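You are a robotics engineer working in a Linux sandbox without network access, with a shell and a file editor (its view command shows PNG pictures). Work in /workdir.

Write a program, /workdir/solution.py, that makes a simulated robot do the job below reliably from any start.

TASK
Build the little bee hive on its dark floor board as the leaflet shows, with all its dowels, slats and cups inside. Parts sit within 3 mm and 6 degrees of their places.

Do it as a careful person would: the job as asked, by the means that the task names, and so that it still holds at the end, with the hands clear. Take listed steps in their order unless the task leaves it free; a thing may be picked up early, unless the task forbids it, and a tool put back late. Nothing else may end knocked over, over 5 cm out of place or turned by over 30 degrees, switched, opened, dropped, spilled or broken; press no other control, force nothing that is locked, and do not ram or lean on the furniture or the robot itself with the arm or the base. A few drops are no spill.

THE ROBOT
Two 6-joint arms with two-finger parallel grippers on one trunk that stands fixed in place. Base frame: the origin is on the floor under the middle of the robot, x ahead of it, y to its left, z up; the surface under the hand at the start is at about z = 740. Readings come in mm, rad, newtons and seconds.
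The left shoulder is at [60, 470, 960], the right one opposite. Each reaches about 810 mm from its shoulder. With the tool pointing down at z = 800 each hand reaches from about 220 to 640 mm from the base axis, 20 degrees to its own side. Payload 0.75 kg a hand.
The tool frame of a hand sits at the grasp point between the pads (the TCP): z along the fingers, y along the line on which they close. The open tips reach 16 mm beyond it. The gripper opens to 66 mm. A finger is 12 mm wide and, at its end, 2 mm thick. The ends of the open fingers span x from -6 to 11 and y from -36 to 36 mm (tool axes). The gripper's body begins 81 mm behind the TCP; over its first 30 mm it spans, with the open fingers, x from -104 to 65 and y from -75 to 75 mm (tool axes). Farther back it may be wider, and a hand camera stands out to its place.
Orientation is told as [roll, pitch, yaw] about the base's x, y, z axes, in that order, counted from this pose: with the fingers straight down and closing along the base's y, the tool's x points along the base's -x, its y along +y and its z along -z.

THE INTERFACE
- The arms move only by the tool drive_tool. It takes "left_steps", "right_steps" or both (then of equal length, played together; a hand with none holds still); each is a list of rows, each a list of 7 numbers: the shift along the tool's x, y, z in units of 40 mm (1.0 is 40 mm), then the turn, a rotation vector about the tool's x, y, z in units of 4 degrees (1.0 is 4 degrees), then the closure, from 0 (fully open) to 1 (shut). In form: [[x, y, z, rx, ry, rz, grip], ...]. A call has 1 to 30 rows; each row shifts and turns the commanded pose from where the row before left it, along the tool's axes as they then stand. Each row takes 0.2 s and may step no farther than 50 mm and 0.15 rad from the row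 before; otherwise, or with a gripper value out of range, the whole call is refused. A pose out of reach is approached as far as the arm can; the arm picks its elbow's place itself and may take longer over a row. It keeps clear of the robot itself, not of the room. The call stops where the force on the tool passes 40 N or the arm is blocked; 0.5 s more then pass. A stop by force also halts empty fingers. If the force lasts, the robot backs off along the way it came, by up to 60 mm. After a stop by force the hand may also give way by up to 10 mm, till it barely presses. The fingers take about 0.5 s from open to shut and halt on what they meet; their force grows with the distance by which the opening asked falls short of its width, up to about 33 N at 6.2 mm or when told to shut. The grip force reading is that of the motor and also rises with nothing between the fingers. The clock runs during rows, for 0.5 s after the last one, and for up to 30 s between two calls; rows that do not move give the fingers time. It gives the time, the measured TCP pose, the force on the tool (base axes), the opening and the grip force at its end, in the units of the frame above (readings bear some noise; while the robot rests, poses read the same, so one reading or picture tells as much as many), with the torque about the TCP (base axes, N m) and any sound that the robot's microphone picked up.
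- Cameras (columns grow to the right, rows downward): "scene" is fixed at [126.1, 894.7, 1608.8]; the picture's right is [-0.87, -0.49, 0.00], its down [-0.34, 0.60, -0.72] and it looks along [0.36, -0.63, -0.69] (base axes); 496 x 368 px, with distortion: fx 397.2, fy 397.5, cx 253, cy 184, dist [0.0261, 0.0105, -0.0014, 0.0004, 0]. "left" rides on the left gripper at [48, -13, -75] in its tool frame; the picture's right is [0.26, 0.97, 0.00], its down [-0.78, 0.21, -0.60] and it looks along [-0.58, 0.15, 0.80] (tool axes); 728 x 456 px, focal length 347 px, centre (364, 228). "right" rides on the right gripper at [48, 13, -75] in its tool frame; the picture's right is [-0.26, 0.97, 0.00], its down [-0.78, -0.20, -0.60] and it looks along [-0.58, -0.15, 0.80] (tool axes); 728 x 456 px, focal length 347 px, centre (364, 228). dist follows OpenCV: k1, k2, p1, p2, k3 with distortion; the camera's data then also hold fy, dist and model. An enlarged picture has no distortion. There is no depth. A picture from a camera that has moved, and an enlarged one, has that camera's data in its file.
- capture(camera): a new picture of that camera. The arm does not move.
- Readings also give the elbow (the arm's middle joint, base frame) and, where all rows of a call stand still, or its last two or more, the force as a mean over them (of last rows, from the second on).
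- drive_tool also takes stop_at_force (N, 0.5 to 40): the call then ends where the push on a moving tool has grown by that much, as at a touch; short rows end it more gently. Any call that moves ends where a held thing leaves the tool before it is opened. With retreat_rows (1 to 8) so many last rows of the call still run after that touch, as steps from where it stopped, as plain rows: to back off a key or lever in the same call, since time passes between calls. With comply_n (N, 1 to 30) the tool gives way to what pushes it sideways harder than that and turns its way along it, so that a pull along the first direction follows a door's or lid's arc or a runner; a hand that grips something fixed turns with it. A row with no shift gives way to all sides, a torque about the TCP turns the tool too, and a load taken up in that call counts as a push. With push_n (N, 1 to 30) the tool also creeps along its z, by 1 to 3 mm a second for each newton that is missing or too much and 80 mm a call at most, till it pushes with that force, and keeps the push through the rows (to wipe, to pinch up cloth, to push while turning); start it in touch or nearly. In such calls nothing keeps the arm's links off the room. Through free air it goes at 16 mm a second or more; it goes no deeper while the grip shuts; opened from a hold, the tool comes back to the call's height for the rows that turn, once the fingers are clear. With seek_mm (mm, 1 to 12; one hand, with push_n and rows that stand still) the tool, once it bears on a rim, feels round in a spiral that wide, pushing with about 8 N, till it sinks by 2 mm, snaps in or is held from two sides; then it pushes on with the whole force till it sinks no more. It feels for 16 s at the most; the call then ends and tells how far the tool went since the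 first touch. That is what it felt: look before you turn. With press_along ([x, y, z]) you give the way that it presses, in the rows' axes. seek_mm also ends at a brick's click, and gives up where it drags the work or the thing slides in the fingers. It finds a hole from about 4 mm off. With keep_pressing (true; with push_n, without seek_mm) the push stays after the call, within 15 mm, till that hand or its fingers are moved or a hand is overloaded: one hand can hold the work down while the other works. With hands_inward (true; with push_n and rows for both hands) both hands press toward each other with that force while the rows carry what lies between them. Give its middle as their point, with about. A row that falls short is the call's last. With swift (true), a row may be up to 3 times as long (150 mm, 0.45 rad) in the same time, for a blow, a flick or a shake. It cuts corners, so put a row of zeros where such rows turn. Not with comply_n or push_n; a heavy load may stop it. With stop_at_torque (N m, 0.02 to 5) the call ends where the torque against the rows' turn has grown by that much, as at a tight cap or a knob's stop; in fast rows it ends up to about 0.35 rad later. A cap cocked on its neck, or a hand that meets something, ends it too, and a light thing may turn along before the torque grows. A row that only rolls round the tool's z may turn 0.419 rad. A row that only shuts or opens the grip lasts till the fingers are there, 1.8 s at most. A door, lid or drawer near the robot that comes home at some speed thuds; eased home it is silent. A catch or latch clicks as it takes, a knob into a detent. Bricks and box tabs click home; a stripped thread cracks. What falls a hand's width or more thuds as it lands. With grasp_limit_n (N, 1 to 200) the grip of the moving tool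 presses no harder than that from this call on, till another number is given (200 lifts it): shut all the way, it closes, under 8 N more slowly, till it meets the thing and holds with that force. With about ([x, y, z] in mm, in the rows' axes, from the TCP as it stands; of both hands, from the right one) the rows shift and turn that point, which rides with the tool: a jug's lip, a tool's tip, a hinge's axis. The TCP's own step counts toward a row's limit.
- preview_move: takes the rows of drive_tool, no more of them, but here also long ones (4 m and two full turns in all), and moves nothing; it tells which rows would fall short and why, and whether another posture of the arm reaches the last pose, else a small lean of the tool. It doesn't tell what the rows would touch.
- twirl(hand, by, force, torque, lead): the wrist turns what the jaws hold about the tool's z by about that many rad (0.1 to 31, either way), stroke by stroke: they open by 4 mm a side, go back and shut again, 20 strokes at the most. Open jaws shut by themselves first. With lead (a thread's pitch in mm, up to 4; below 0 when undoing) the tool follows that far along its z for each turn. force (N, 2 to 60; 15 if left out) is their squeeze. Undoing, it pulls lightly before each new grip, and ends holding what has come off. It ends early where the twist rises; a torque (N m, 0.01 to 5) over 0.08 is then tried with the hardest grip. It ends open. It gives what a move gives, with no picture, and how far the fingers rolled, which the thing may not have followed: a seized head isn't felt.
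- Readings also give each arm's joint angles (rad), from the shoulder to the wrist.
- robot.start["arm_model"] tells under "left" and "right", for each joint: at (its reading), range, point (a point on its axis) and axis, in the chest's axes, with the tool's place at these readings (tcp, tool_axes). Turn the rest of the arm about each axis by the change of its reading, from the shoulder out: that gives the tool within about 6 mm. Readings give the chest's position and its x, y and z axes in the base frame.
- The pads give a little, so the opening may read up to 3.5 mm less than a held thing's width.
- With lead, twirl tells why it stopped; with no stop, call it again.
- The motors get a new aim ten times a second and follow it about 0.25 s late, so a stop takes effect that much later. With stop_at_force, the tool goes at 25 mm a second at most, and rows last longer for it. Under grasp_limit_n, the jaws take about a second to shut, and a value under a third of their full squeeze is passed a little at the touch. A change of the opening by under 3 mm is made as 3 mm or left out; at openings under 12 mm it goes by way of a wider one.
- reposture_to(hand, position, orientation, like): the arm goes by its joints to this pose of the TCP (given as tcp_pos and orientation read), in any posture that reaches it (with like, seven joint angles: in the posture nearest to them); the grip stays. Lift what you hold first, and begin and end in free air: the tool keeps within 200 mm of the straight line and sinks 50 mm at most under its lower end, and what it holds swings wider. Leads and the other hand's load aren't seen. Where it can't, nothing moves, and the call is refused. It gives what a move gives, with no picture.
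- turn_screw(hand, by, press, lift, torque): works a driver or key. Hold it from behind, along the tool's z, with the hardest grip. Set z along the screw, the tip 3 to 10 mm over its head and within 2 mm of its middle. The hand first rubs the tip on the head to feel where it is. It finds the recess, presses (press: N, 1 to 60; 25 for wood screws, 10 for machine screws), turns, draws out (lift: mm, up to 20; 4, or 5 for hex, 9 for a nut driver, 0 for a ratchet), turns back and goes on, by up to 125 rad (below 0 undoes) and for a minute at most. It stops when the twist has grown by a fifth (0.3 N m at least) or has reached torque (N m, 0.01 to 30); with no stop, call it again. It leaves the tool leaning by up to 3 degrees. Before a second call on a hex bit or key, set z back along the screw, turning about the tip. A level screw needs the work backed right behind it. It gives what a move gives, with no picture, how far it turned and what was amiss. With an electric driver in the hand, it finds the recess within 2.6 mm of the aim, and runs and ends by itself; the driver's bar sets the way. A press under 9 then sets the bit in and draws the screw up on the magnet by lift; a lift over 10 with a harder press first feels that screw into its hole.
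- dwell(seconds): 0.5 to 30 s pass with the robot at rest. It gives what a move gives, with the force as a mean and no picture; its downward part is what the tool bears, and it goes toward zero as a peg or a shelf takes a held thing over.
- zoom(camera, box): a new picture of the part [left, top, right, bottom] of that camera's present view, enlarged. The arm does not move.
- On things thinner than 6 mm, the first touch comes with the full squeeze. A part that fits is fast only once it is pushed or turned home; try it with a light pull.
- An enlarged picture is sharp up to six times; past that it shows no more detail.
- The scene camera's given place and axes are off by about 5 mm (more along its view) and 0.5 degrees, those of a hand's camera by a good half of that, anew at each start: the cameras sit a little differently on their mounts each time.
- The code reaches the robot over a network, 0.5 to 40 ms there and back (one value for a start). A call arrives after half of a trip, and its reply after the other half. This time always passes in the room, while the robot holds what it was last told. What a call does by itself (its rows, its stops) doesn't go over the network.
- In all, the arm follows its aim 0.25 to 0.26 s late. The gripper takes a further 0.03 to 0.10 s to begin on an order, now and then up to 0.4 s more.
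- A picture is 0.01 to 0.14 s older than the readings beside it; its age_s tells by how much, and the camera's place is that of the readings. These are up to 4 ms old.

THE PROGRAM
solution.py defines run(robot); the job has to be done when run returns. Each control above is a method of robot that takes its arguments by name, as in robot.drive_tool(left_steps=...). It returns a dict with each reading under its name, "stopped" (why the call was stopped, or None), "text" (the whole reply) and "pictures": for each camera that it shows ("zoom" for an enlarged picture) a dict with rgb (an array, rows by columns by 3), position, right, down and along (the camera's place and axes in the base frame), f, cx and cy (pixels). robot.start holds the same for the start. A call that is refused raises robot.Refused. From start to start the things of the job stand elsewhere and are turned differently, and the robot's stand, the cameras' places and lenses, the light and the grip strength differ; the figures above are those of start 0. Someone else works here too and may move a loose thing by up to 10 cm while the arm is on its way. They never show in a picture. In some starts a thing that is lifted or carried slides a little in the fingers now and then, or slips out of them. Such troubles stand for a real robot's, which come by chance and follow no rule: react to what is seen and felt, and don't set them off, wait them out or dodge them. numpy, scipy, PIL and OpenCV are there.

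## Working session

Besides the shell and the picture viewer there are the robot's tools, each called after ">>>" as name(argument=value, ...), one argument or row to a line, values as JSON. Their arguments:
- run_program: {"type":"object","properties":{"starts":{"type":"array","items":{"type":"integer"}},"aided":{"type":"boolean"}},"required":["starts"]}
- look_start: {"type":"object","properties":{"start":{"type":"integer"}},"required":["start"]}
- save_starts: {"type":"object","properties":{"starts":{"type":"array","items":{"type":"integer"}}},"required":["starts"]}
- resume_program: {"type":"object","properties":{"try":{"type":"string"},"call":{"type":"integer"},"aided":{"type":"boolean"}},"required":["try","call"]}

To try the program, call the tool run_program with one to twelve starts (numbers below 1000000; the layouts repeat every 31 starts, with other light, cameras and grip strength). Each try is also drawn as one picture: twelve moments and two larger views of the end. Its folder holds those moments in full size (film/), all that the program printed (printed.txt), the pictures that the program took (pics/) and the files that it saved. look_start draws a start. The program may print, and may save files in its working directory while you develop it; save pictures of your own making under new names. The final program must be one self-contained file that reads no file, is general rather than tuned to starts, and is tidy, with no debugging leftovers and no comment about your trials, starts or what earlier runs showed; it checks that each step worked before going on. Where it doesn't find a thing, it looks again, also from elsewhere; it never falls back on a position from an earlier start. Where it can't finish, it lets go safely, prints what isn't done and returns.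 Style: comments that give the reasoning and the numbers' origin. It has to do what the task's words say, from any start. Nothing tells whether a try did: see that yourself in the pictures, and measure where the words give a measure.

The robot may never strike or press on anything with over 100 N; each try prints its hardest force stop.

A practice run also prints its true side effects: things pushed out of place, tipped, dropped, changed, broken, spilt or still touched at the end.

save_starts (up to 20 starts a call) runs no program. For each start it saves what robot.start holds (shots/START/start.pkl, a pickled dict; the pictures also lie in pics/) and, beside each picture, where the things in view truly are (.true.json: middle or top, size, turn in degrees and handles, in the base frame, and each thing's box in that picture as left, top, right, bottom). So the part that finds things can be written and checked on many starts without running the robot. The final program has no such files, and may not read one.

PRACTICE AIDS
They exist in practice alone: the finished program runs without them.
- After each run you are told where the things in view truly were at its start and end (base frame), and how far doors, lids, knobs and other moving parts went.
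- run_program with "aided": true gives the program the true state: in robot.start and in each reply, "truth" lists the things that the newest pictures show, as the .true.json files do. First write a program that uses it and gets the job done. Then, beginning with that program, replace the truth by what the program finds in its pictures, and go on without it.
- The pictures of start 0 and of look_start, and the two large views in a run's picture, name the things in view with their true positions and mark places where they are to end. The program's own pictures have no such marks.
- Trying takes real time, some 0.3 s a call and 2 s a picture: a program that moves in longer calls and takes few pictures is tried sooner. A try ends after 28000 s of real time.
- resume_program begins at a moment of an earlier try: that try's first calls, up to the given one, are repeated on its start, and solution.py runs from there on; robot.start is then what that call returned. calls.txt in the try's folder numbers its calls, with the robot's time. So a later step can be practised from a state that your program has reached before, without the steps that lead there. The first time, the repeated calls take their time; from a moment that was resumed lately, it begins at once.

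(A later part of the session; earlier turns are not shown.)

```bash
cd /workdir && cat src/d_vision.py src/e_hunt.py
```

```text
# ---------------------------------------------------------------------------------------------
# Seeing: the edges of the parts' shapes are fitted to the edges in pictures
# ---------------------------------------------------------------------------------------------

class View:
    """A picture without distortion.  Points are given in its camera's axes: right, down, along."""

    def __init__(self, picture, arm):
        self.rgb, self.f, self.arm, self.camera, self.q = picture["rgb"], picture["f"], arm, arm.camera, arm.q
        self.centre = np.array([picture["cx"], picture["cy"]]) - 0.5
        self.size = np.array(self.rgb.shape[1::-1])
        self.smooth = cv2.GaussianBlur(self.rgb.astype(np.float32), (0, 0), 0.8)
        self.robot = np.zeros(self.rgb.shape[:2], np.uint8)     # where the robot is in the way

    @property
    def T(self):
        """Where the camera was."""
        return self.arm.tool_at(self.q) @ self.camera.local

    def project(self, points):
        depth = np.maximum(points[..., 2], 1e-3)
        return points[..., :2] * (self.f / depth)[..., None] + self.centre, depth

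    def onto(self, uv, z):
        """Where the rays through pixels meet the level z, in the base frame."""
        T, xy = self.T, (np.asarray(uv, float) - self.centre) / self.f
        ray = np.concatenate([xy, np.ones(xy.shape[:-1] + (1,))], -1) @ T[:3, :3].T
        return T[:3, 3] + ray * ((z - T[2, 3]) / np.minimum(ray[..., 2], -1e-3))[..., None]

    def free(self, uv, border=3):
        """Which pixels lie in the picture and not behind the robot."""
        inside = ((uv > border) & (uv < self.size - 1 - border)).all(-1)
        ij = np.clip(uv, 0, self.size - 1).astype(int)
        return inside & (self.robot[ij[..., 1], ij[..., 0]] == 0)

    def colours(self, uv):
        flat = uv.reshape(-1, uv.shape[-2], 2).astype(np.float32)
        found = cv2.remap(self.smooth, flat, None, cv2.INTER_LINEAR, borderMode=cv2.BORDER_REPLICATE)
        return found.reshape(uv.shape[:-1] + (3,))

    def paint_robot(self, points, margin):
        """Marks the convex hull of these points, grown by so many pixels, as robot."""
        uv, depth = self.project(points)
        uv = uv[depth > 5]
        if len(uv) > 2:
            hull = cv2.convexHull(np.clip(uv, -2e4, 2e4).astype(np.int32))
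            cv2.fillConvexPoly(self.robot, hull, 1)
            cv2.polylines(self.robot, [hull], True, 1, int(np.clip(2 * margin, 1, 200)))


def contrast(a, b):
    """How much two colours differ, and how bright they are.  A change of hue counts more than one
    of brightness alone, which wood grain and shadows make too."""
    mean = (a + b) / 2 + 20
    step = b - a
    size2 = (mean * mean).sum(-1)
    bright2 = (step * mean).sum(-1) ** 2 / size2
    return np.sqrt(bright2 + 6 * np.maximum((step * step).sum(-1) - bright2, 0)), np.sqrt(size2)


class Edges:
    """The points of a part's edges that a view should show, some pixels apart.

    poses tells where this part and those that may hide it are, in the camera's axes.
    """

    def __init__(self, view, part, poses, step):
        self.view, self.part, T = view, part, poses[part]
        local, tangent, marks, small = part.shape.edges(inv(T)[:3, 3])
        points, tangent = apply(T, local), tangent @ T[:3, :3].T
        uv, depth = view.project(points)
        way = view.project(points + 0.1 * tangent)[0] - uv
        length = norm(way, axis=1) + 1e-9
        # Small features are sampled twice as closely as long edges.
        run = np.cumsum(np.minimum(10 * length * np.where(small, 2, 1) / step, 1))
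        keep = (np.diff(np.floor(run), prepend=0) > 0) & view.free(uv) & (depth > 20)
        keep = np.flatnonzero(keep & (length > 0.015 * view.f / depth))     # not seen end on
        for other, T in poses.items():
            if len(keep):
                back = inv(T)
                keep = keep[~other.shape.hides(apply(back, points[keep]), back[:3, 3])]
        self.local, self.uv, self.marks = local[keep], uv[keep], marks[keep]
        self.way = way[keep] / length[keep, None]
        self.normal = self.way[:, ::-1] * [1, -1]
        self.noise = np.hypot(0.6, 0.15 * view.f / depth[keep])     # blur, and 0.15 mm of rounding

    def search(self, reach):
        """Finds the four clearest steps of colour within reach pixels across each point."""
        offsets = np.arange(-reach - 4, reach + 5, dtype=float)
        across = self.uv[:, None] + offsets[:, None] * self.normal[:, None]
        profile = sum(self.view.colours(across + k * self.way[:, None]) for k in (-1.5, 0, 1.5)) / 3
        step, level = contrast(profile[:, :-2], profile[:, 2:])
        # A true edge is a sharp peak; grain and shadows are broad slopes.
        sharp = (step[:, 3:-3] - 0.7 * np.minimum(step[:, :-6], step[:, 6:])) / level[:, 3:-3]
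        left, mid, right = step[:, 2:-4], step[:, 3:-3], step[:, 4:-2]
        peak = (mid >= left) & (mid > right) & self.view.free(across[:, 4:-4], 1)
        fine = offsets[4:-4] + 0.5 * (right - left) / np.maximum(2 * mid - left - right, 1e-6)
        self.strength = sharp ** 2 / (sharp ** 2 + 0.05 ** 2) * (sharp > 0)
        clear = np.where(peak, self.strength + 0.3 * np.minimum(sharp, 1), 0)
        best = np.argsort(-clear, axis=1)[:, :4]
        self.clear = np.take_along_axis(clear, best, 1)
        self.found = np.where(self.clear > 0, np.take_along_axis(fine, best, 1), 0)

    def offset(self, T):
        """How far across its edge each point has moved if the part stands at T."""
        return ((self.view.project(apply(T, self.local))[0] - self.uv) * self.normal).sum(-1)

    def slope(self, T):
        """The change of the offsets for a twist of the part in its own axes."""
        uv, depth = self.view.project(apply(T, self.local))
        along = -((uv - self.view.centre) * self.normal).sum(1)
        per_mm = np.c_[self.normal * self.view.f, along] / depth[:, None] @ T[:3, :3]
        return np.c_[per_mm, np.cross(self.local, per_mm)]

    def hits(self):
        """For each point, from 0 to 1, how clearly an edge lies right there."""
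        near = np.exp(-0.5 * (self.found / (1.6 * self.noise[:, None])) ** 2)
        return (np.minimum(self.clear, 1) * near).max(1)


class Fit:
    """Finds the errors of the belief that put the parts' edges on those in a view.

    It works on z, the parts' twists against the camera in units of their joint uncertainty.
    The parts in others only hide things.  The belief changes only with accept().
    """

    SHAPE_DOUBT = spread(0.15, 0.1)     # what no picture gets beyond, however many edges it shows

    def __init__(self, view, parts, others=(), guesses=3000):
        self.view, self.parts, self.belief = view, list(parts), view.camera.belief
        self.others = [p for p in others if p not in self.parts]
        view.arm.suppose(view.q)
        A = np.vstack([self.belief.jacobian(p, view.camera, p.T) for p in self.parts])
        own = np.diag(np.tile(self.SHAPE_DOUBT ** 2, len(self.parts)))
        self.L = np.linalg.cholesky(A @ self.belief.P @ A.T + own)
        self.G, self.own = self.belief.P @ A.T @ inv(self.L).T, own @ inv(self.L).T
        self.z, self.H = np.zeros(len(A)), np.eye(len(A))
        self.look(14)
        if self.edges:
            wide = guesses and max(map(self.doubt, self.edges)) > 2.5
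            if wide:
                self.guess(guesses)
            self.refine(0.4 if wide else 1.0)
            self.refine(0.15)
            self.look(6)
        for e in self.edges:
            e.search(3)

    def poses(self, others=()):
        step = self.G @ self.z
        back = inv(self.view.camera.pose(step))
        poses = {p: back @ p.pose(step) for p in [*self.parts, *others]}
        for p, x in zip(self.parts, (self.own @ self.z).reshape(-1, 6)):
            poses[p] = poses[p] @ twist(x)
        return poses

    def look(self, step):
        self.seen = self.poses(self.others)
        self.edges = [e for e in (Edges(self.view, p, self.seen, step) for p in self.parts) if len(e.uv)]

    def jacobian(self, e, T):
        k = 6 * self.parts.index(e.part)
        return e.slope(T) @ self.L[k:k + 6]

    def doubt(self, e):
        """How many pixels the edges may be off before the fit."""
        return np.percentile(norm(self.jacobian(e, self.seen[e.part]), axis=1), 80)

    def refine(self, scale):
        self.look(6)
        widths = [np.clip(scale * self.doubt(e), 1.5, 12) for e in self.edges]
        for e, width in zip(self.edges, widths):
            e.search(int(2.5 * width + 1))
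        for cooling in (1, 1, 0.7, 0.5, 0.35, 0.2, 0.1, 0):
            self.H, g, poses = np.eye(len(self.z)), -self.z, self.poses()
            for e, width in zip(self.edges, widths):
                miss = e.found - e.offset(poses[e.part])[:, None]
                trust = e.clear * np.exp(-0.5 * (miss / np.hypot(cooling * width, 1.3 * e.noise)[:, None]) ** 2)
                trust /= trust.sum(1, keepdims=True) + 0.25
                J = self.jacobian(e, poses[e.part])
                worth = 0.25 / e.noise ** 2         # neighbouring points err alike: four count as one
                self.H += J.T @ (J * (worth * trust.sum(1))[:, None])
                g = g + J.T @ (worth * (trust * miss).sum(1))
            self.z = self.z + np.linalg.solve(self.H, g)

    def guess(self, count):
        """Starts from the best of many random poses, since edges may be mistaken for others."""
        reach = int(np.clip(3 * max(map(self.doubt, self.edges)), 6, 90))
        J = np.vstack([self.jacobian(e, self.seen[e.part]) for e in self.edges]).astype(np.float32)
        for e in self.edges:
            e.search(reach)
        strength = np.vstack([e.strength for e in self.edges]).astype(np.float32)
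        rng, rows = np.random.default_rng(0), np.arange(len(J))
        z = rng.normal(0, 1.2, (count, len(self.z)))
        shown = np.linalg.svd(J, full_matrices=False)
        shown = shown[2][shown[1] > 0.5 * np.sqrt(len(J))]      # the ways that move edges by 0.5 px
        for blur, jitter in ((reach / 12, 0.4), (reach / 20, 0.2), (reach / 40, 0.08), (0, 0)):
            blur, z = max(blur, 0.8), z @ shown.T @ shown
            soft = cv2.GaussianBlur(cv2.dilate(strength, np.ones((1, 1 + 2 * int(blur / 2)))), (0, 1), blur)
            soft -= soft.mean(1, keepdims=True)
            column = np.clip(z.astype(np.float32) @ J.T + reach + 0.5, 0, 2 * reach).astype(int)
            score = soft[rows, column].sum(1) - 0.0013 * len(J) * (z ** 2).sum(1)
            best = z[np.argsort(-score)[:count // 40]]
            z = np.repeat(best, 20, axis=0)
            z = np.vstack([best, z + rng.normal(0, jitter, z.shape)])
        self.z = best[0]

    def quality(self, part=None, marks=False):
        """The share of expected edge points that were found, and how many were expected."""
        hits = [e.hits()[e.marks | (not marks)] / e.part.shape.clarity for e in self.edges if part in (None, e.part)]
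        hits = np.concatenate(hits or [[]])
        return hits.sum() / max(len(hits), 1), len(hits)

    def accept(self):
        self.belief.correct(self.G @ self.z, self.G @ (np.eye(len(self.z)) - inv(self.H)) @ self.G.T)


# ---------------------------------------------------------------------------------------------
# Finding: colours tell roughly where a part is, and its edges must then bear that out
# ---------------------------------------------------------------------------------------------

def tint(rgb):
    red, green, blue = np.moveaxis(np.log(rgb + 3), -1, 0)
    return np.stack([red - green, blue - green, (red + green + blue) / 3], -1)


class Palette:
    """Tells how much places in a view look like a paint.  The known parts hide what is behind them."""

    def __init__(self, view, known, rng):
        self.view, self.back = view, inv(view.T)
        self.tops = np.zeros(view.robot.shape, np.uint16)       # the top of the known part in each pixel
        for piece in sorted(pieces_of(known), key=lambda piece: piece[:, 2].max()):
            uv, depth = view.project(apply(self.back, piece))
            if depth.min() > 20:
                cv2.fillConvexPoly(self.tops, cv2.convexHull(np.round(uv).astype(np.int32)), piece[:, 2].max() + 0.5)
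        self.pixels = rng.uniform(0, view.size - 1, (20000, 2))
        self.pixels = self.pixels[view.free(self.pixels)]
        # The table is the commonest warm grey; measuring against it takes out the camera's cast.
        tints, self.table = tint(self.at(view.smooth, self.pixels)), np.array([0.13, -0.18, 0])
        for width in (0.12, 0.06, 0.04):
            grey = norm((tints - self.table)[:, :2], axis=1) < width
            if grey.sum() > 50:
                self.table = np.r_[np.median(tints[grey, :2], 0), np.percentile(tints[grey, 2], 65)]

    def at(self, image, uv):
        ij = np.clip(uv + 0.5, 0, self.view.size - 1).astype(int)
        return image[ij[..., 1], ij[..., 0]]

    def likeness(self, paint, uv):
        mean, width = PAINTS[paint]
        rgb = self.at(self.view.smooth, uv)
        width = width * (1 + 1.5 * (rgb[:, [0, 2, 2]] > 250))       # a clipped colour tells less
        miss2 = (((tint(rgb) - self.table - mean) / width) ** 2).sum(-1)
        return 1 / (1 + (miss2 / 5) ** 2)

    def guesses(self, shape, stances, allowed, count, rng):
        """The best of many poses that put a point of the part's main colour on a pixel of it."""
        paint, points = shape.skin[0][:2]
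        uv = self.pixels[self.likeness(paint, self.pixels) > 0.5]
        uv = rng.permutation(np.repeat(uv, 12, axis=0))[:2500]
        T = turn(2, rng.uniform(0, 2 * np.pi, len(uv))) @ rng.choice(stances, len(uv))
        point = apply(T, rng.choice(points, len(uv))[:, None])[:, 0]
        T[:, :2, 3] += (self.view.onto(uv, point[:, 2]) - point)[:, :2]
        T = T[allowed(T)]
        return T[np.argsort(-self.score(shape, T))[:count]]

    def score(self, shape, T):
        """Up to about 1 for poses at which the colours fit, and 0 for those out of view."""
        C, total = self.back @ T, 0
        for paint, local, normal, weight in shape.skin:
            points, height = apply(C, local), T[:, 2, :3] @ local.T + T[:, 2, 3:]
            uv, depth = self.view.project(points)
            shown = self.view.free(uv) & (depth > 50) & (depth < 900) & (height > self.at(self.tops, uv))
            if normal:
                shown &= (points * (C[:, None, :3, :3] @ normal)).sum(-1) < -0.15 * depth
            like = np.zeros(shown.shape)
            like[shown] = self.likeness(paint, uv[shown]) - (0.3 if weight > 0 else 0)
            total = total + weight / 0.7 * like.mean(1)
        return total


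def candidates(shape, stances, palettes, allowed, count, rng):
    """Up to count poses, apart from one another, at which the colours fit best, with their scores."""
    def score(T):
        return np.where(allowed(T), sum(p.score(shape, T) for p in palettes), -1)

    T = np.concatenate([p.guesses(shape, stances, allowed, 100 + 400 // len(palettes), rng) for p in palettes])
    size = np.ptp(np.vstack(shape.pieces)[:, :2], axis=0)
    scores, found = score(T), []
    while len(found) < count and len(T) and scores.max() > 0.15:
        best = T[np.argmax(scores)]
        for step in (1, 0.6, 0.3, 0.15):
            x, y, yaw = step * rng.normal(0, 1, (3, 40)) * np.r_[0.06 * size + 2.5, 0.12][:, None]
            level = upright(*apply(best, shape.middle), yaw_of(best))
            near = level @ upright(x, y, 0, yaw) @ inv(level) @ best
            near[0] = best
            tried = score(near)
            best = near[np.argmax(tried)]
        found.append((tried.max(), best))
        keep = (np.abs(apply(inv(level) @ T, [shape.middle])[:, 0, :2]) > 0.3 * size + 12).any(1)
        keep[np.argmax(scores)] = False
        T, scores = T[keep], scores[keep]
    return sorted(found, key=lambda entry: -entry[0])
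```

```bash
cd /workdir && cat src/f_arm.py
```

```text
# ---------------------------------------------------------------------------------------------
# The arms.  Link lengths and joint ranges are those of robot.start["arm_model"].
# ---------------------------------------------------------------------------------------------

UPPER_ARM, FOREARM, HAND = np.array([59.55, 0, 300]), 300.0, 199.7
DOWN = np.diag([-1.0, 1.0, -1.0])       # the tool's axes with the fingers straight down
# Only one posture is used: elbow up and short of stretched (0.2), wrist bent down.
LOWEST = np.array([-2.2, -1.2, 0.36, -2.6, 0.25, -2.9])
HIGHEST = np.array([2.2, 1.215, 2.6, 2.6, 2.1, 2.9])
STOPS = np.array([[-3.05, -1.81, 0.2, -3.05, -1.83, -3.05], [3.05, 1.218, 3.1, 3.05, 2.19, 3.05]])


def shoulder(hand):
    return shift(60, -470 * SIDE[hand], 960)


def chain(hand, q):
    """The tool's pose on the shoulder, and each joint's axis and a point on it."""
    s, q = SIDE[hand], np.transpose(q)
    upper = rot(2, s * q[0]) @ rot(1, q[1])
    fore = upper @ rot(1, q[2])
    bent = fore @ rot(2, s * q[3]) @ rot(1, q[4])
    elbow = upper @ UPPER_ARM
    wrist = elbow + FOREARM * fore[..., 2]
    axes = [s * UP + 0 * elbow, upper[..., 1], fore[..., 1], s * fore[..., 2], bent[..., 1], s * bent[..., 2]]
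    points = [0 * elbow, 0 * elbow, elbow, wrist, wrist, wrist]
    return pose(bent @ rot(2, s * q[5]), wrist + HAND * bent[..., 2]), np.array(axes), np.array(points)


def joint_jacobian(hand, q):
    """The tool's shift and turn, in base axes, for a turn of each joint."""
    T, axes, points = chain(hand, q)
    return np.c_[np.cross(axes, T[:3, 3] - points), axes].T


def solve(hand, T):
    """The joint angles for tool poses on the shoulder; out of reach, the elbow is stretched."""
    s, upper, kink = SIDE[hand], norm(UPPER_ARM), np.arctan2(UPPER_ARM[0], UPPER_ARM[2])
    w = T[..., :3, 3] - HAND * T[..., :3, 2]
    waist = np.arctan2(w[..., 1], w[..., 0])
    bend = np.arccos(np.clip(((w * w).sum(-1) - upper ** 2 - FOREARM ** 2) / (2 * upper * FOREARM), -1, 0.997))
    lift = np.arctan2(norm(w[..., :2], axis=-1), w[..., 2]) - kink - np.arctan2(
        FOREARM * np.sin(bend), upper + FOREARM * np.cos(bend))
    M = np.swapaxes(rot(2, waist) @ rot(1, lift + bend + kink), -1, -2) @ T[..., :3, :3]
    return np.stack([s * waist, lift, bend + kink, s * np.arctan2(M[..., 1, 2], M[..., 0, 2]),
                     np.arccos(np.clip(M[..., 2, 2], -1, 1)), s * np.arctan2(M[..., 2, 1], -M[..., 2, 0])], -1)


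def slack(q):
    """How far, in rad, the joints are from the nearest end of the range in use.  That range leaves out
    the corner with the arm both nearly stretched and nearly level, where it falls short of its aims."""
    return np.minimum(np.minimum(q - LOWEST, HIGHEST - q).min(-1), 0.9 + 0.5 * q[..., 2] - q[..., 1])


def pointing(heading, tilt):
    """The tool's axes with the fingers tilted from straight down toward the heading."""
    return rot(2, heading) @ rot(1, -np.asarray(tilt)) @ DOWN


class Links(Frame):
    """The arm from the shoulder to the tool.  Its local is the joints' offsets from their readings."""

    def __init__(self, belief, base, hand):
        # Seen against the parts, the wrist's readings are off by some degrees, the others by under one.
        super().__init__(belief, base, np.zeros(6), rad([0.8, 0.5, 0.6, 3, 3.5, 3.5]))
        self.hand, self.q = hand, None

    def stepped(self, step):
        return self.local if step is None else self.local + step[self.index]

    def on_parent(self, step):
        return chain(self.hand, self.q + self.stepped(step))[0]

    def own_jacobian(self):
        _, axes, points = chain(self.hand, self.q + self.local)
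        return adjoint(self.parent.T) @ np.c_[np.cross(points, axes), axes].T


# The gripper in its tool frame, measured in pictures of it; a finger's y counts from its face.
TIP_X, TIP_Z = 2.9, 16.0                # the middle of a fingertip's edge, which is 9.5 mm long
FINGER = [np.array([(-1.9, 0.2, 16), (7.6, 0.2, 16), (7.6, 2.9, 16), (-1.9, 2.9, 16), (18.5, 4, -36),
                    (18.5, 24, -36), (-20.5, 5, -36), (-20.5, 24, -36)]),
          np.array([(x, y, z) for x, z in ((18, -36), (26, -42), (29.5, -50), (27, -58), (20, -75),
                                           (-20, -36), (-28, -54), (-24, -75)) for y in (4.5, 26)])]
BODY = [np.array(list(itertools.product(*sides)), float) for sides in (
    ((-32, 32), (-76, 76), (-108, -70)),        # the rail
    ((25, 68), (-28, 28), (-92, -66)),          # the camera
    ((-106, -25), (-28, 28), (-145, -95)),      # the housing opposite it
    ((-34, 34), (-34, 34), (-240, -100)))]      # the wrist
FULL_GAP = 66.0


def fingers(gap):
    return [(piece + [0, gap / 2, 0]) * [1, k, 1] for k in (-1, 1) for piece in FINGER]


def finger_edges(gap):
    s = Shape()
    for k in (-1, 1):
        y = gap / 2 + 0.2
        s.line((-1.9, k * y, 16), (7.6, k * y, 16))
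        s.line((-1.9, k * y, 16), (-19.7, k * (y + 4.9), -34))
        s.line((7.6, k * (y + 2.9), 16), (13.9, k * (y + 15.2), -14))
    return s


class Lag:
    """By how much an arm's joints fall behind their aims, learnt as it moves (a Kalman filter).

    The unknowns, six of each: how far the commanded pose is from the one kept count of (a twist
    about the shoulder), the joints' softness (rad for each N m), their friction (rad), and a rest
    that holds only near one posture.  The first values were fitted to readings of this kind of arm.
    """

    REST = rad([0.08, 0.1, 0.1, 0.05, 0.05, 0.05])
    SCATTER = spread(0.8, 0.11)         # every row that moves is aimed amiss by about this much
    DRIFT = spread(0.08, 0.008)         # and this much of it stays

    def __init__(self, hand):
        self.hand = hand
        self.x = rad([*[0] * 6, 0.16, 0.16, 0.15, 1, 0.8, 1, 0.27, 0.25, 0.33, 0.12, 0.07, 0.24, *[0] * 6])
        self.P = np.diag(rad([*[0] * 6, 0, 0.015, 0.025, 0.12, 0.15, 0, 0.07, 0.05, 0.08, 0.04, 0.04, 0.06,
                              *np.degrees(self.REST)]) ** 2)

    def forget_rest(self, keep):
        self.x[18:] *= keep
        self.P[18:] *= keep
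        self.P[:, 18:] *= keep
        self.P[18:, 18:] += np.diag(self.REST ** 2 * (1 - keep ** 2))

    def stray(self, aim, sigma):
        """Allows that the commanded pose has strayed from aim by about sigma."""
        L = adjoint(pose(p=aim[:3, 3])) * sigma
        self.P[:6, :6] += L @ L.T

    def terms(self, q, way, load, at):
        """The lag for each unknown.  way is 1, -1 or 0 (at rest) for each joint; the load is a force
        in base axes that acts at a place in the tool frame."""
        T, axes, points = chain(self.hand, q)
        forces = [(1, 0.8 * GRAVITY, 0.68 * points[2]), (2, 0.73 * GRAVITY, 0.38 * points[2] + 0.62 * points[3]),
                  (5, 0.77 * GRAVITY, apply(T, (-8, 0, -135))), (5, load, apply(T, at))]
        torque = sum((np.cross(point - points, force) * axes).sum(1) * (np.arange(6) <= last) / 1000
                     for last, force, point in forces)
        friction = 1 + np.abs(torque) * [0, 0.26, 0.09, 0.5, 0.7, 0]        # it grows with the load
        offset = np.linalg.solve(joint_jacobian(self.hand, q), adjoint(pose(p=-T[:3, 3])))
        return np.c_[offset, np.diag(torque), np.diag(-way * friction), np.eye(6)]

    def learn(self, aim, q, terms, miss, doubt):
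        """Takes in by how much the joints missed q, and gives the commanded pose as it then seems.
        A miss far out of the usual, as when the hand has met something, counts only if it repeats."""
        J = joint_jacobian(self.hand, q)
        scatter = np.linalg.solve(J, np.diag(self.SCATTER))
        S = terms @ self.P @ terms.T + scatter @ scatter.T + np.diag(doubt ** 2)
        surprise = max(1, miss @ np.linalg.solve(S, miss) / 20)
        gain = self.P @ terms.T @ inv(S) / surprise ** 2
        self.x, self.P = self.x + gain @ miss, self.P - gain @ terms @ self.P
        if surprise > 2:
            self.stray(aim, 0.3 * np.abs(J @ miss))
        aim, self.x[:6] = twist(self.x[:6]) @ aim, 0
        return aim


class Arm:
    """Moves one arm, in terms of where its tool truly is.

    The motors are aimed past the wanted angles by what the joints will lag: the sag under the
    arm's weight, and the friction against the way each joint turns.
    """

    WANDER = spread(0.45, 0.13)         # what the offsets of base and joints leave unexplained

    def __init__(self, robot, belief, hand):
        self.robot, self.belief, self.hand, s = robot, belief, hand, SIDE[hand]
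        self.base = Frame(belief, None, shoulder(hand), spread([12, 4, 1.5], [0.3, 0.3, 0]))
        self.links = Links(belief, self.base, hand)
        self.tool = Frame(belief, self.links, np.eye(4), self.WANDER)
        mount = pose(rot(2, rad(90 + 14.85 * s)) @ rot(0, rad(-36.65)), (48.3, 12.6 * s, -74.9))
        self.camera = Frame(belief, self.tool, mount, spread([2, 2, 5], 0.3))
        self.tips = Part(belief, "fingers", self.tool, np.eye(4), spread(0, 0))
        self.held, self.how, self.grip, self.lag, self.open_view = None, None, 0.0, Lag(hand), None
        self.note(robot.start)
        self.restart(spread(1.5, 0.15))

    def restart(self, sigma):
        """Starts counting the commanded pose anew: the arm hangs under it by its sag."""
        self.wanted, self.way = self.q, np.zeros(6, int)
        self.aim = chain(self.hand, self.q - self.terms(self.q) @ self.lag.x)[0]
        self.lag.stray(self.aim, sigma)

    @property
    def aligned(self):
        """Whether pictures have told how far the wrist's readings are off."""
        return self.belief.P[self.links.index, self.links.index].diagonal().max() < rad(1) ** 2

    def note(self, reply):
        """Takes in the readings.  The joint angles come in coarse steps, so the pose refines them."""
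        h = self.hand
        q = np.delete(reply[h + "_joint angles"], 2)
        read = pose(Rotation.from_euler("xyz", reply[h + "_orientation"]).as_matrix() @ DOWN, reply[h + "_tcp_pos"])
        noise = spread(0.1, 0.05)
        J = joint_jacobian(h, q) / noise[:, None]
        miss = between(shoulder(h) @ chain(h, q)[0], read) / noise
        self.q = q + np.linalg.solve(J.T @ J + np.eye(6) / 0.001 ** 2, J.T @ miss)
        self.gap, self.force = reply[h + "_finger_gap"], np.array(reply[h + "_wrist_force"])
        self.suppose(self.q)

    def suppose(self, q):
        """Sets the frames to these readings.  What wanders is forgotten over about half a rad."""
        if self.links.q is not None:
            self.belief.fade(self.tool, np.exp(-2 * norm(q - self.links.q)), self.WANDER)
        self.links.q = q

    def joints_for(self, T):
        """The readings at which the tool truly is at T."""
        return solve(self.hand, inv(self.base.T) @ T @ inv(self.tool.local)) - self.links.local

    def tool_at(self, q):
        return self.base.T @ chain(self.hand, q + self.links.local)[0] @ self.tool.local

    def terms(self, q, push=0):
        if self.held:
            return self.lag.terms(q, self.way, self.how.kg * GRAVITY - push, apply(self.held.local, (0, 0, 20)))
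        return self.lag.terms(q, self.way, np.zeros(3) - push, (TIP_X, 0, TIP_Z))

    def drive(self, aims, stride):
        """Sends the motors through these joint angles, one to a row (0.2 s) of stride mm at most."""
        rows = []
        for q in np.clip(aims, *STOPS):
            step = between(self.aim, chain(self.hand, q)[0])
            pieces = int(max(norm(step[:3]) / stride, norm(step[3:]) / 0.145)) + 1      # a row may turn 0.15 rad
            for _ in range(pieces):
                before, self.aim = self.aim, moved(self.aim, step / pieces)
                rows.append([*map(float, untwist(inv(before) @ self.aim) / spread(40, 4)), self.grip])
        self.lag.stray(self.aim, Lag.DRIFT * np.sqrt(len(rows)))
        for k in range(0, len(rows), 30):
            self.send(rows[k:k + 30])

    def send(self, rows):
        try:
            reply = self.robot.drive_tool(**{self.hand + "_steps": rows})
        except self.robot.Refused as refusal:
            self.restart(spread(1.5, 0.15))
            raise Trouble("a move of the %s arm was refused: %s" % (self.hand, refusal))
        self.note(reply)
        if reply["stopped"] or "out of reach" in reply["text"]:       # either one changes the commanded pose
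            self.restart(spread(6, 0.7))
            raise Trouble("the %s arm was stopped: %s" % (self.hand, reply["stopped"] or "out of reach"))

    def follow(self, path, push=0, onward=False, stride=48):
        """Moves through these readings, one to a row, while the hand presses with the force push.
        With onward it carries on from where the last move was to end, not from where it did, and so
        leaves joints alone that needn't turn."""
        self.lag.forget_rest(np.exp(-2 * norm(path[-1] - self.wanted)))
        last, aims = self.wanted if onward else self.q, []
        for q in path:
            turning = np.abs(q - last) > rad(0.1)
            self.way = np.where(turning, np.sign(q - last), self.way).astype(int)
            last = np.where(turning, q, last)
            aims.append(q - self.terms(q, push) @ self.lag.x)
        self.wanted = path[-1]
        self.drive(aims, stride)
        move_note(self, path, aims, push, onward)

    def fly(self, path, onward=False, stride=48):
        """Moves through free air, and learns from where it ends.  A joint that hardly turned may have
        stuck anywhere within its friction, and one that ended fast hasn't settled."""
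        steps = np.diff([self.q, *path], axis=0)
        self.follow(path, 0, onward, stride)
        idle = steps[-3:].sum(0) * self.way < rad(0.7)
        doubt = rad(0.06) + idle * rad([0.2, 0.5, 0.4, 0.15, 0.1, 0.25]) + 0.04 * np.abs(steps[-1])
        self.aim = self.lag.learn(self.aim, self.wanted, self.terms(self.wanted), self.q - self.wanted, doubt)

    def rows_between(self, a, b, pace):
        """Readings on a straight line from a to b, about pace mm of the hand's way apart, eased."""
        step = joint_jacobian(self.hand, (a + b) / 2) @ (b - a)
        count = int(max(norm(step[:3]), 300 * norm(step[3:]), 200 * np.abs(b - a).max()) / pace) + 1
        s = np.linspace(0, 1, count + 1 + (count > 2))[1:]
        return a + (0.5 * s + 0.25 - 0.25 * np.cos(np.pi * s))[:, None] * (b - a)

    def line(self, start, end, pace):
        """Readings that take the tool on a straight line between two poses, about pace mm apart."""
        step = between(start, end)
        count = int(max(norm(step[:3]), 150 * norm(step[3:])) / pace) + 1
        path = self.joints_for(np.array([moved(start, step * k / count) for k in range(1, count + 1)]))
        if slack(path).min() < -0.17 or np.abs(path[0] - self.q).max() > 1:
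            note("reach", self.q, path)
            raise Trouble("the %s arm can't reach there" % self.hand)
        return path

    def go(self, T, pace=15):
        """Goes straight to T.  The aims get no big jump, which would set a stretched arm swinging."""
        self.fly(self.line(self.tool.T, T, pace), stride=1.3 * pace)

    def approach(self, T):
        """Comes to T from a little above, to about a mm.  Small steps
        stick, so every joint turns by a degree or more, the way it will turn on going farther down;
        the others' ways are picked so that the hand comes in as steeply as it can."""
        q = self.joints_for(T)
        down = q - self.joints_for(shift(z=12) @ T)
        ways = np.array(list(itertools.product((-1, 1), repeat=6)))
        ways = ways[((ways * down > 0) | (np.abs(down) < rad(0.3))).all(1)]
        steps = ways * np.maximum(np.abs(down), rad([0.8, 0.8, 0.8, 1.3, 1.3, 1.3]))
        motion = steps @ joint_jacobian(self.hand, q)[:3].T
        step = steps[np.argmin(norm(motion[:, :2], axis=1) + 0.5 * motion[:, 2] - 0.3 * ways @ self.way)]
        self.fly(q - np.array([1, 1, 0.6, 0.25, 0])[:, None] * step)

    def polar(self, inward, radius, z, tilt):
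        """A tool pose by its angle from straight ahead (degrees, toward the other arm) and its tilt."""
        heading = rad(inward) * SIDE[self.hand]
        return pose(pointing(heading, rad(tilt)), apply(shoulder(self.hand) @ turn(2, heading), (radius, 0, z - 960)))

    def ask_gap(self, gap):
        self.grip = float(np.clip(1 - gap / FULL_GAP, 0, 1))

    def set_grip(self, gap):
        self.ask_gap(gap)
        self.send([[0] * 6 + [self.grip]])

    def picture(self, masked=True):
        """A view from the hand's camera.  It is up to 0.14 s old, so the arm first comes to rest."""
        time.sleep(0.3)
        view = View(self.robot.capture(camera=self.hand)["pictures"][self.hand], self)
        for piece in fingers(self.gap) if masked else ():
            view.paint_robot(apply(inv(self.camera.local), piece), view.f / 110)
        if masked and self.gap > FULL_GAP - 2:
            self.open_view = view       # tells what the open fingers hide
        return view

    def find_mount(self):
        """The camera sits some mm off its told place; its own view of the fingers tells how."""
        for gap in (FULL_GAP, 30, 12, FULL_GAP):
            self.set_grip(gap)
            self.tips.shape = finger_edges(self.gap)
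            fit = Fit(self.picture(masked=False), [self.tips])
            if fit.quality()[0] > 0.6:
                fit.accept()
```

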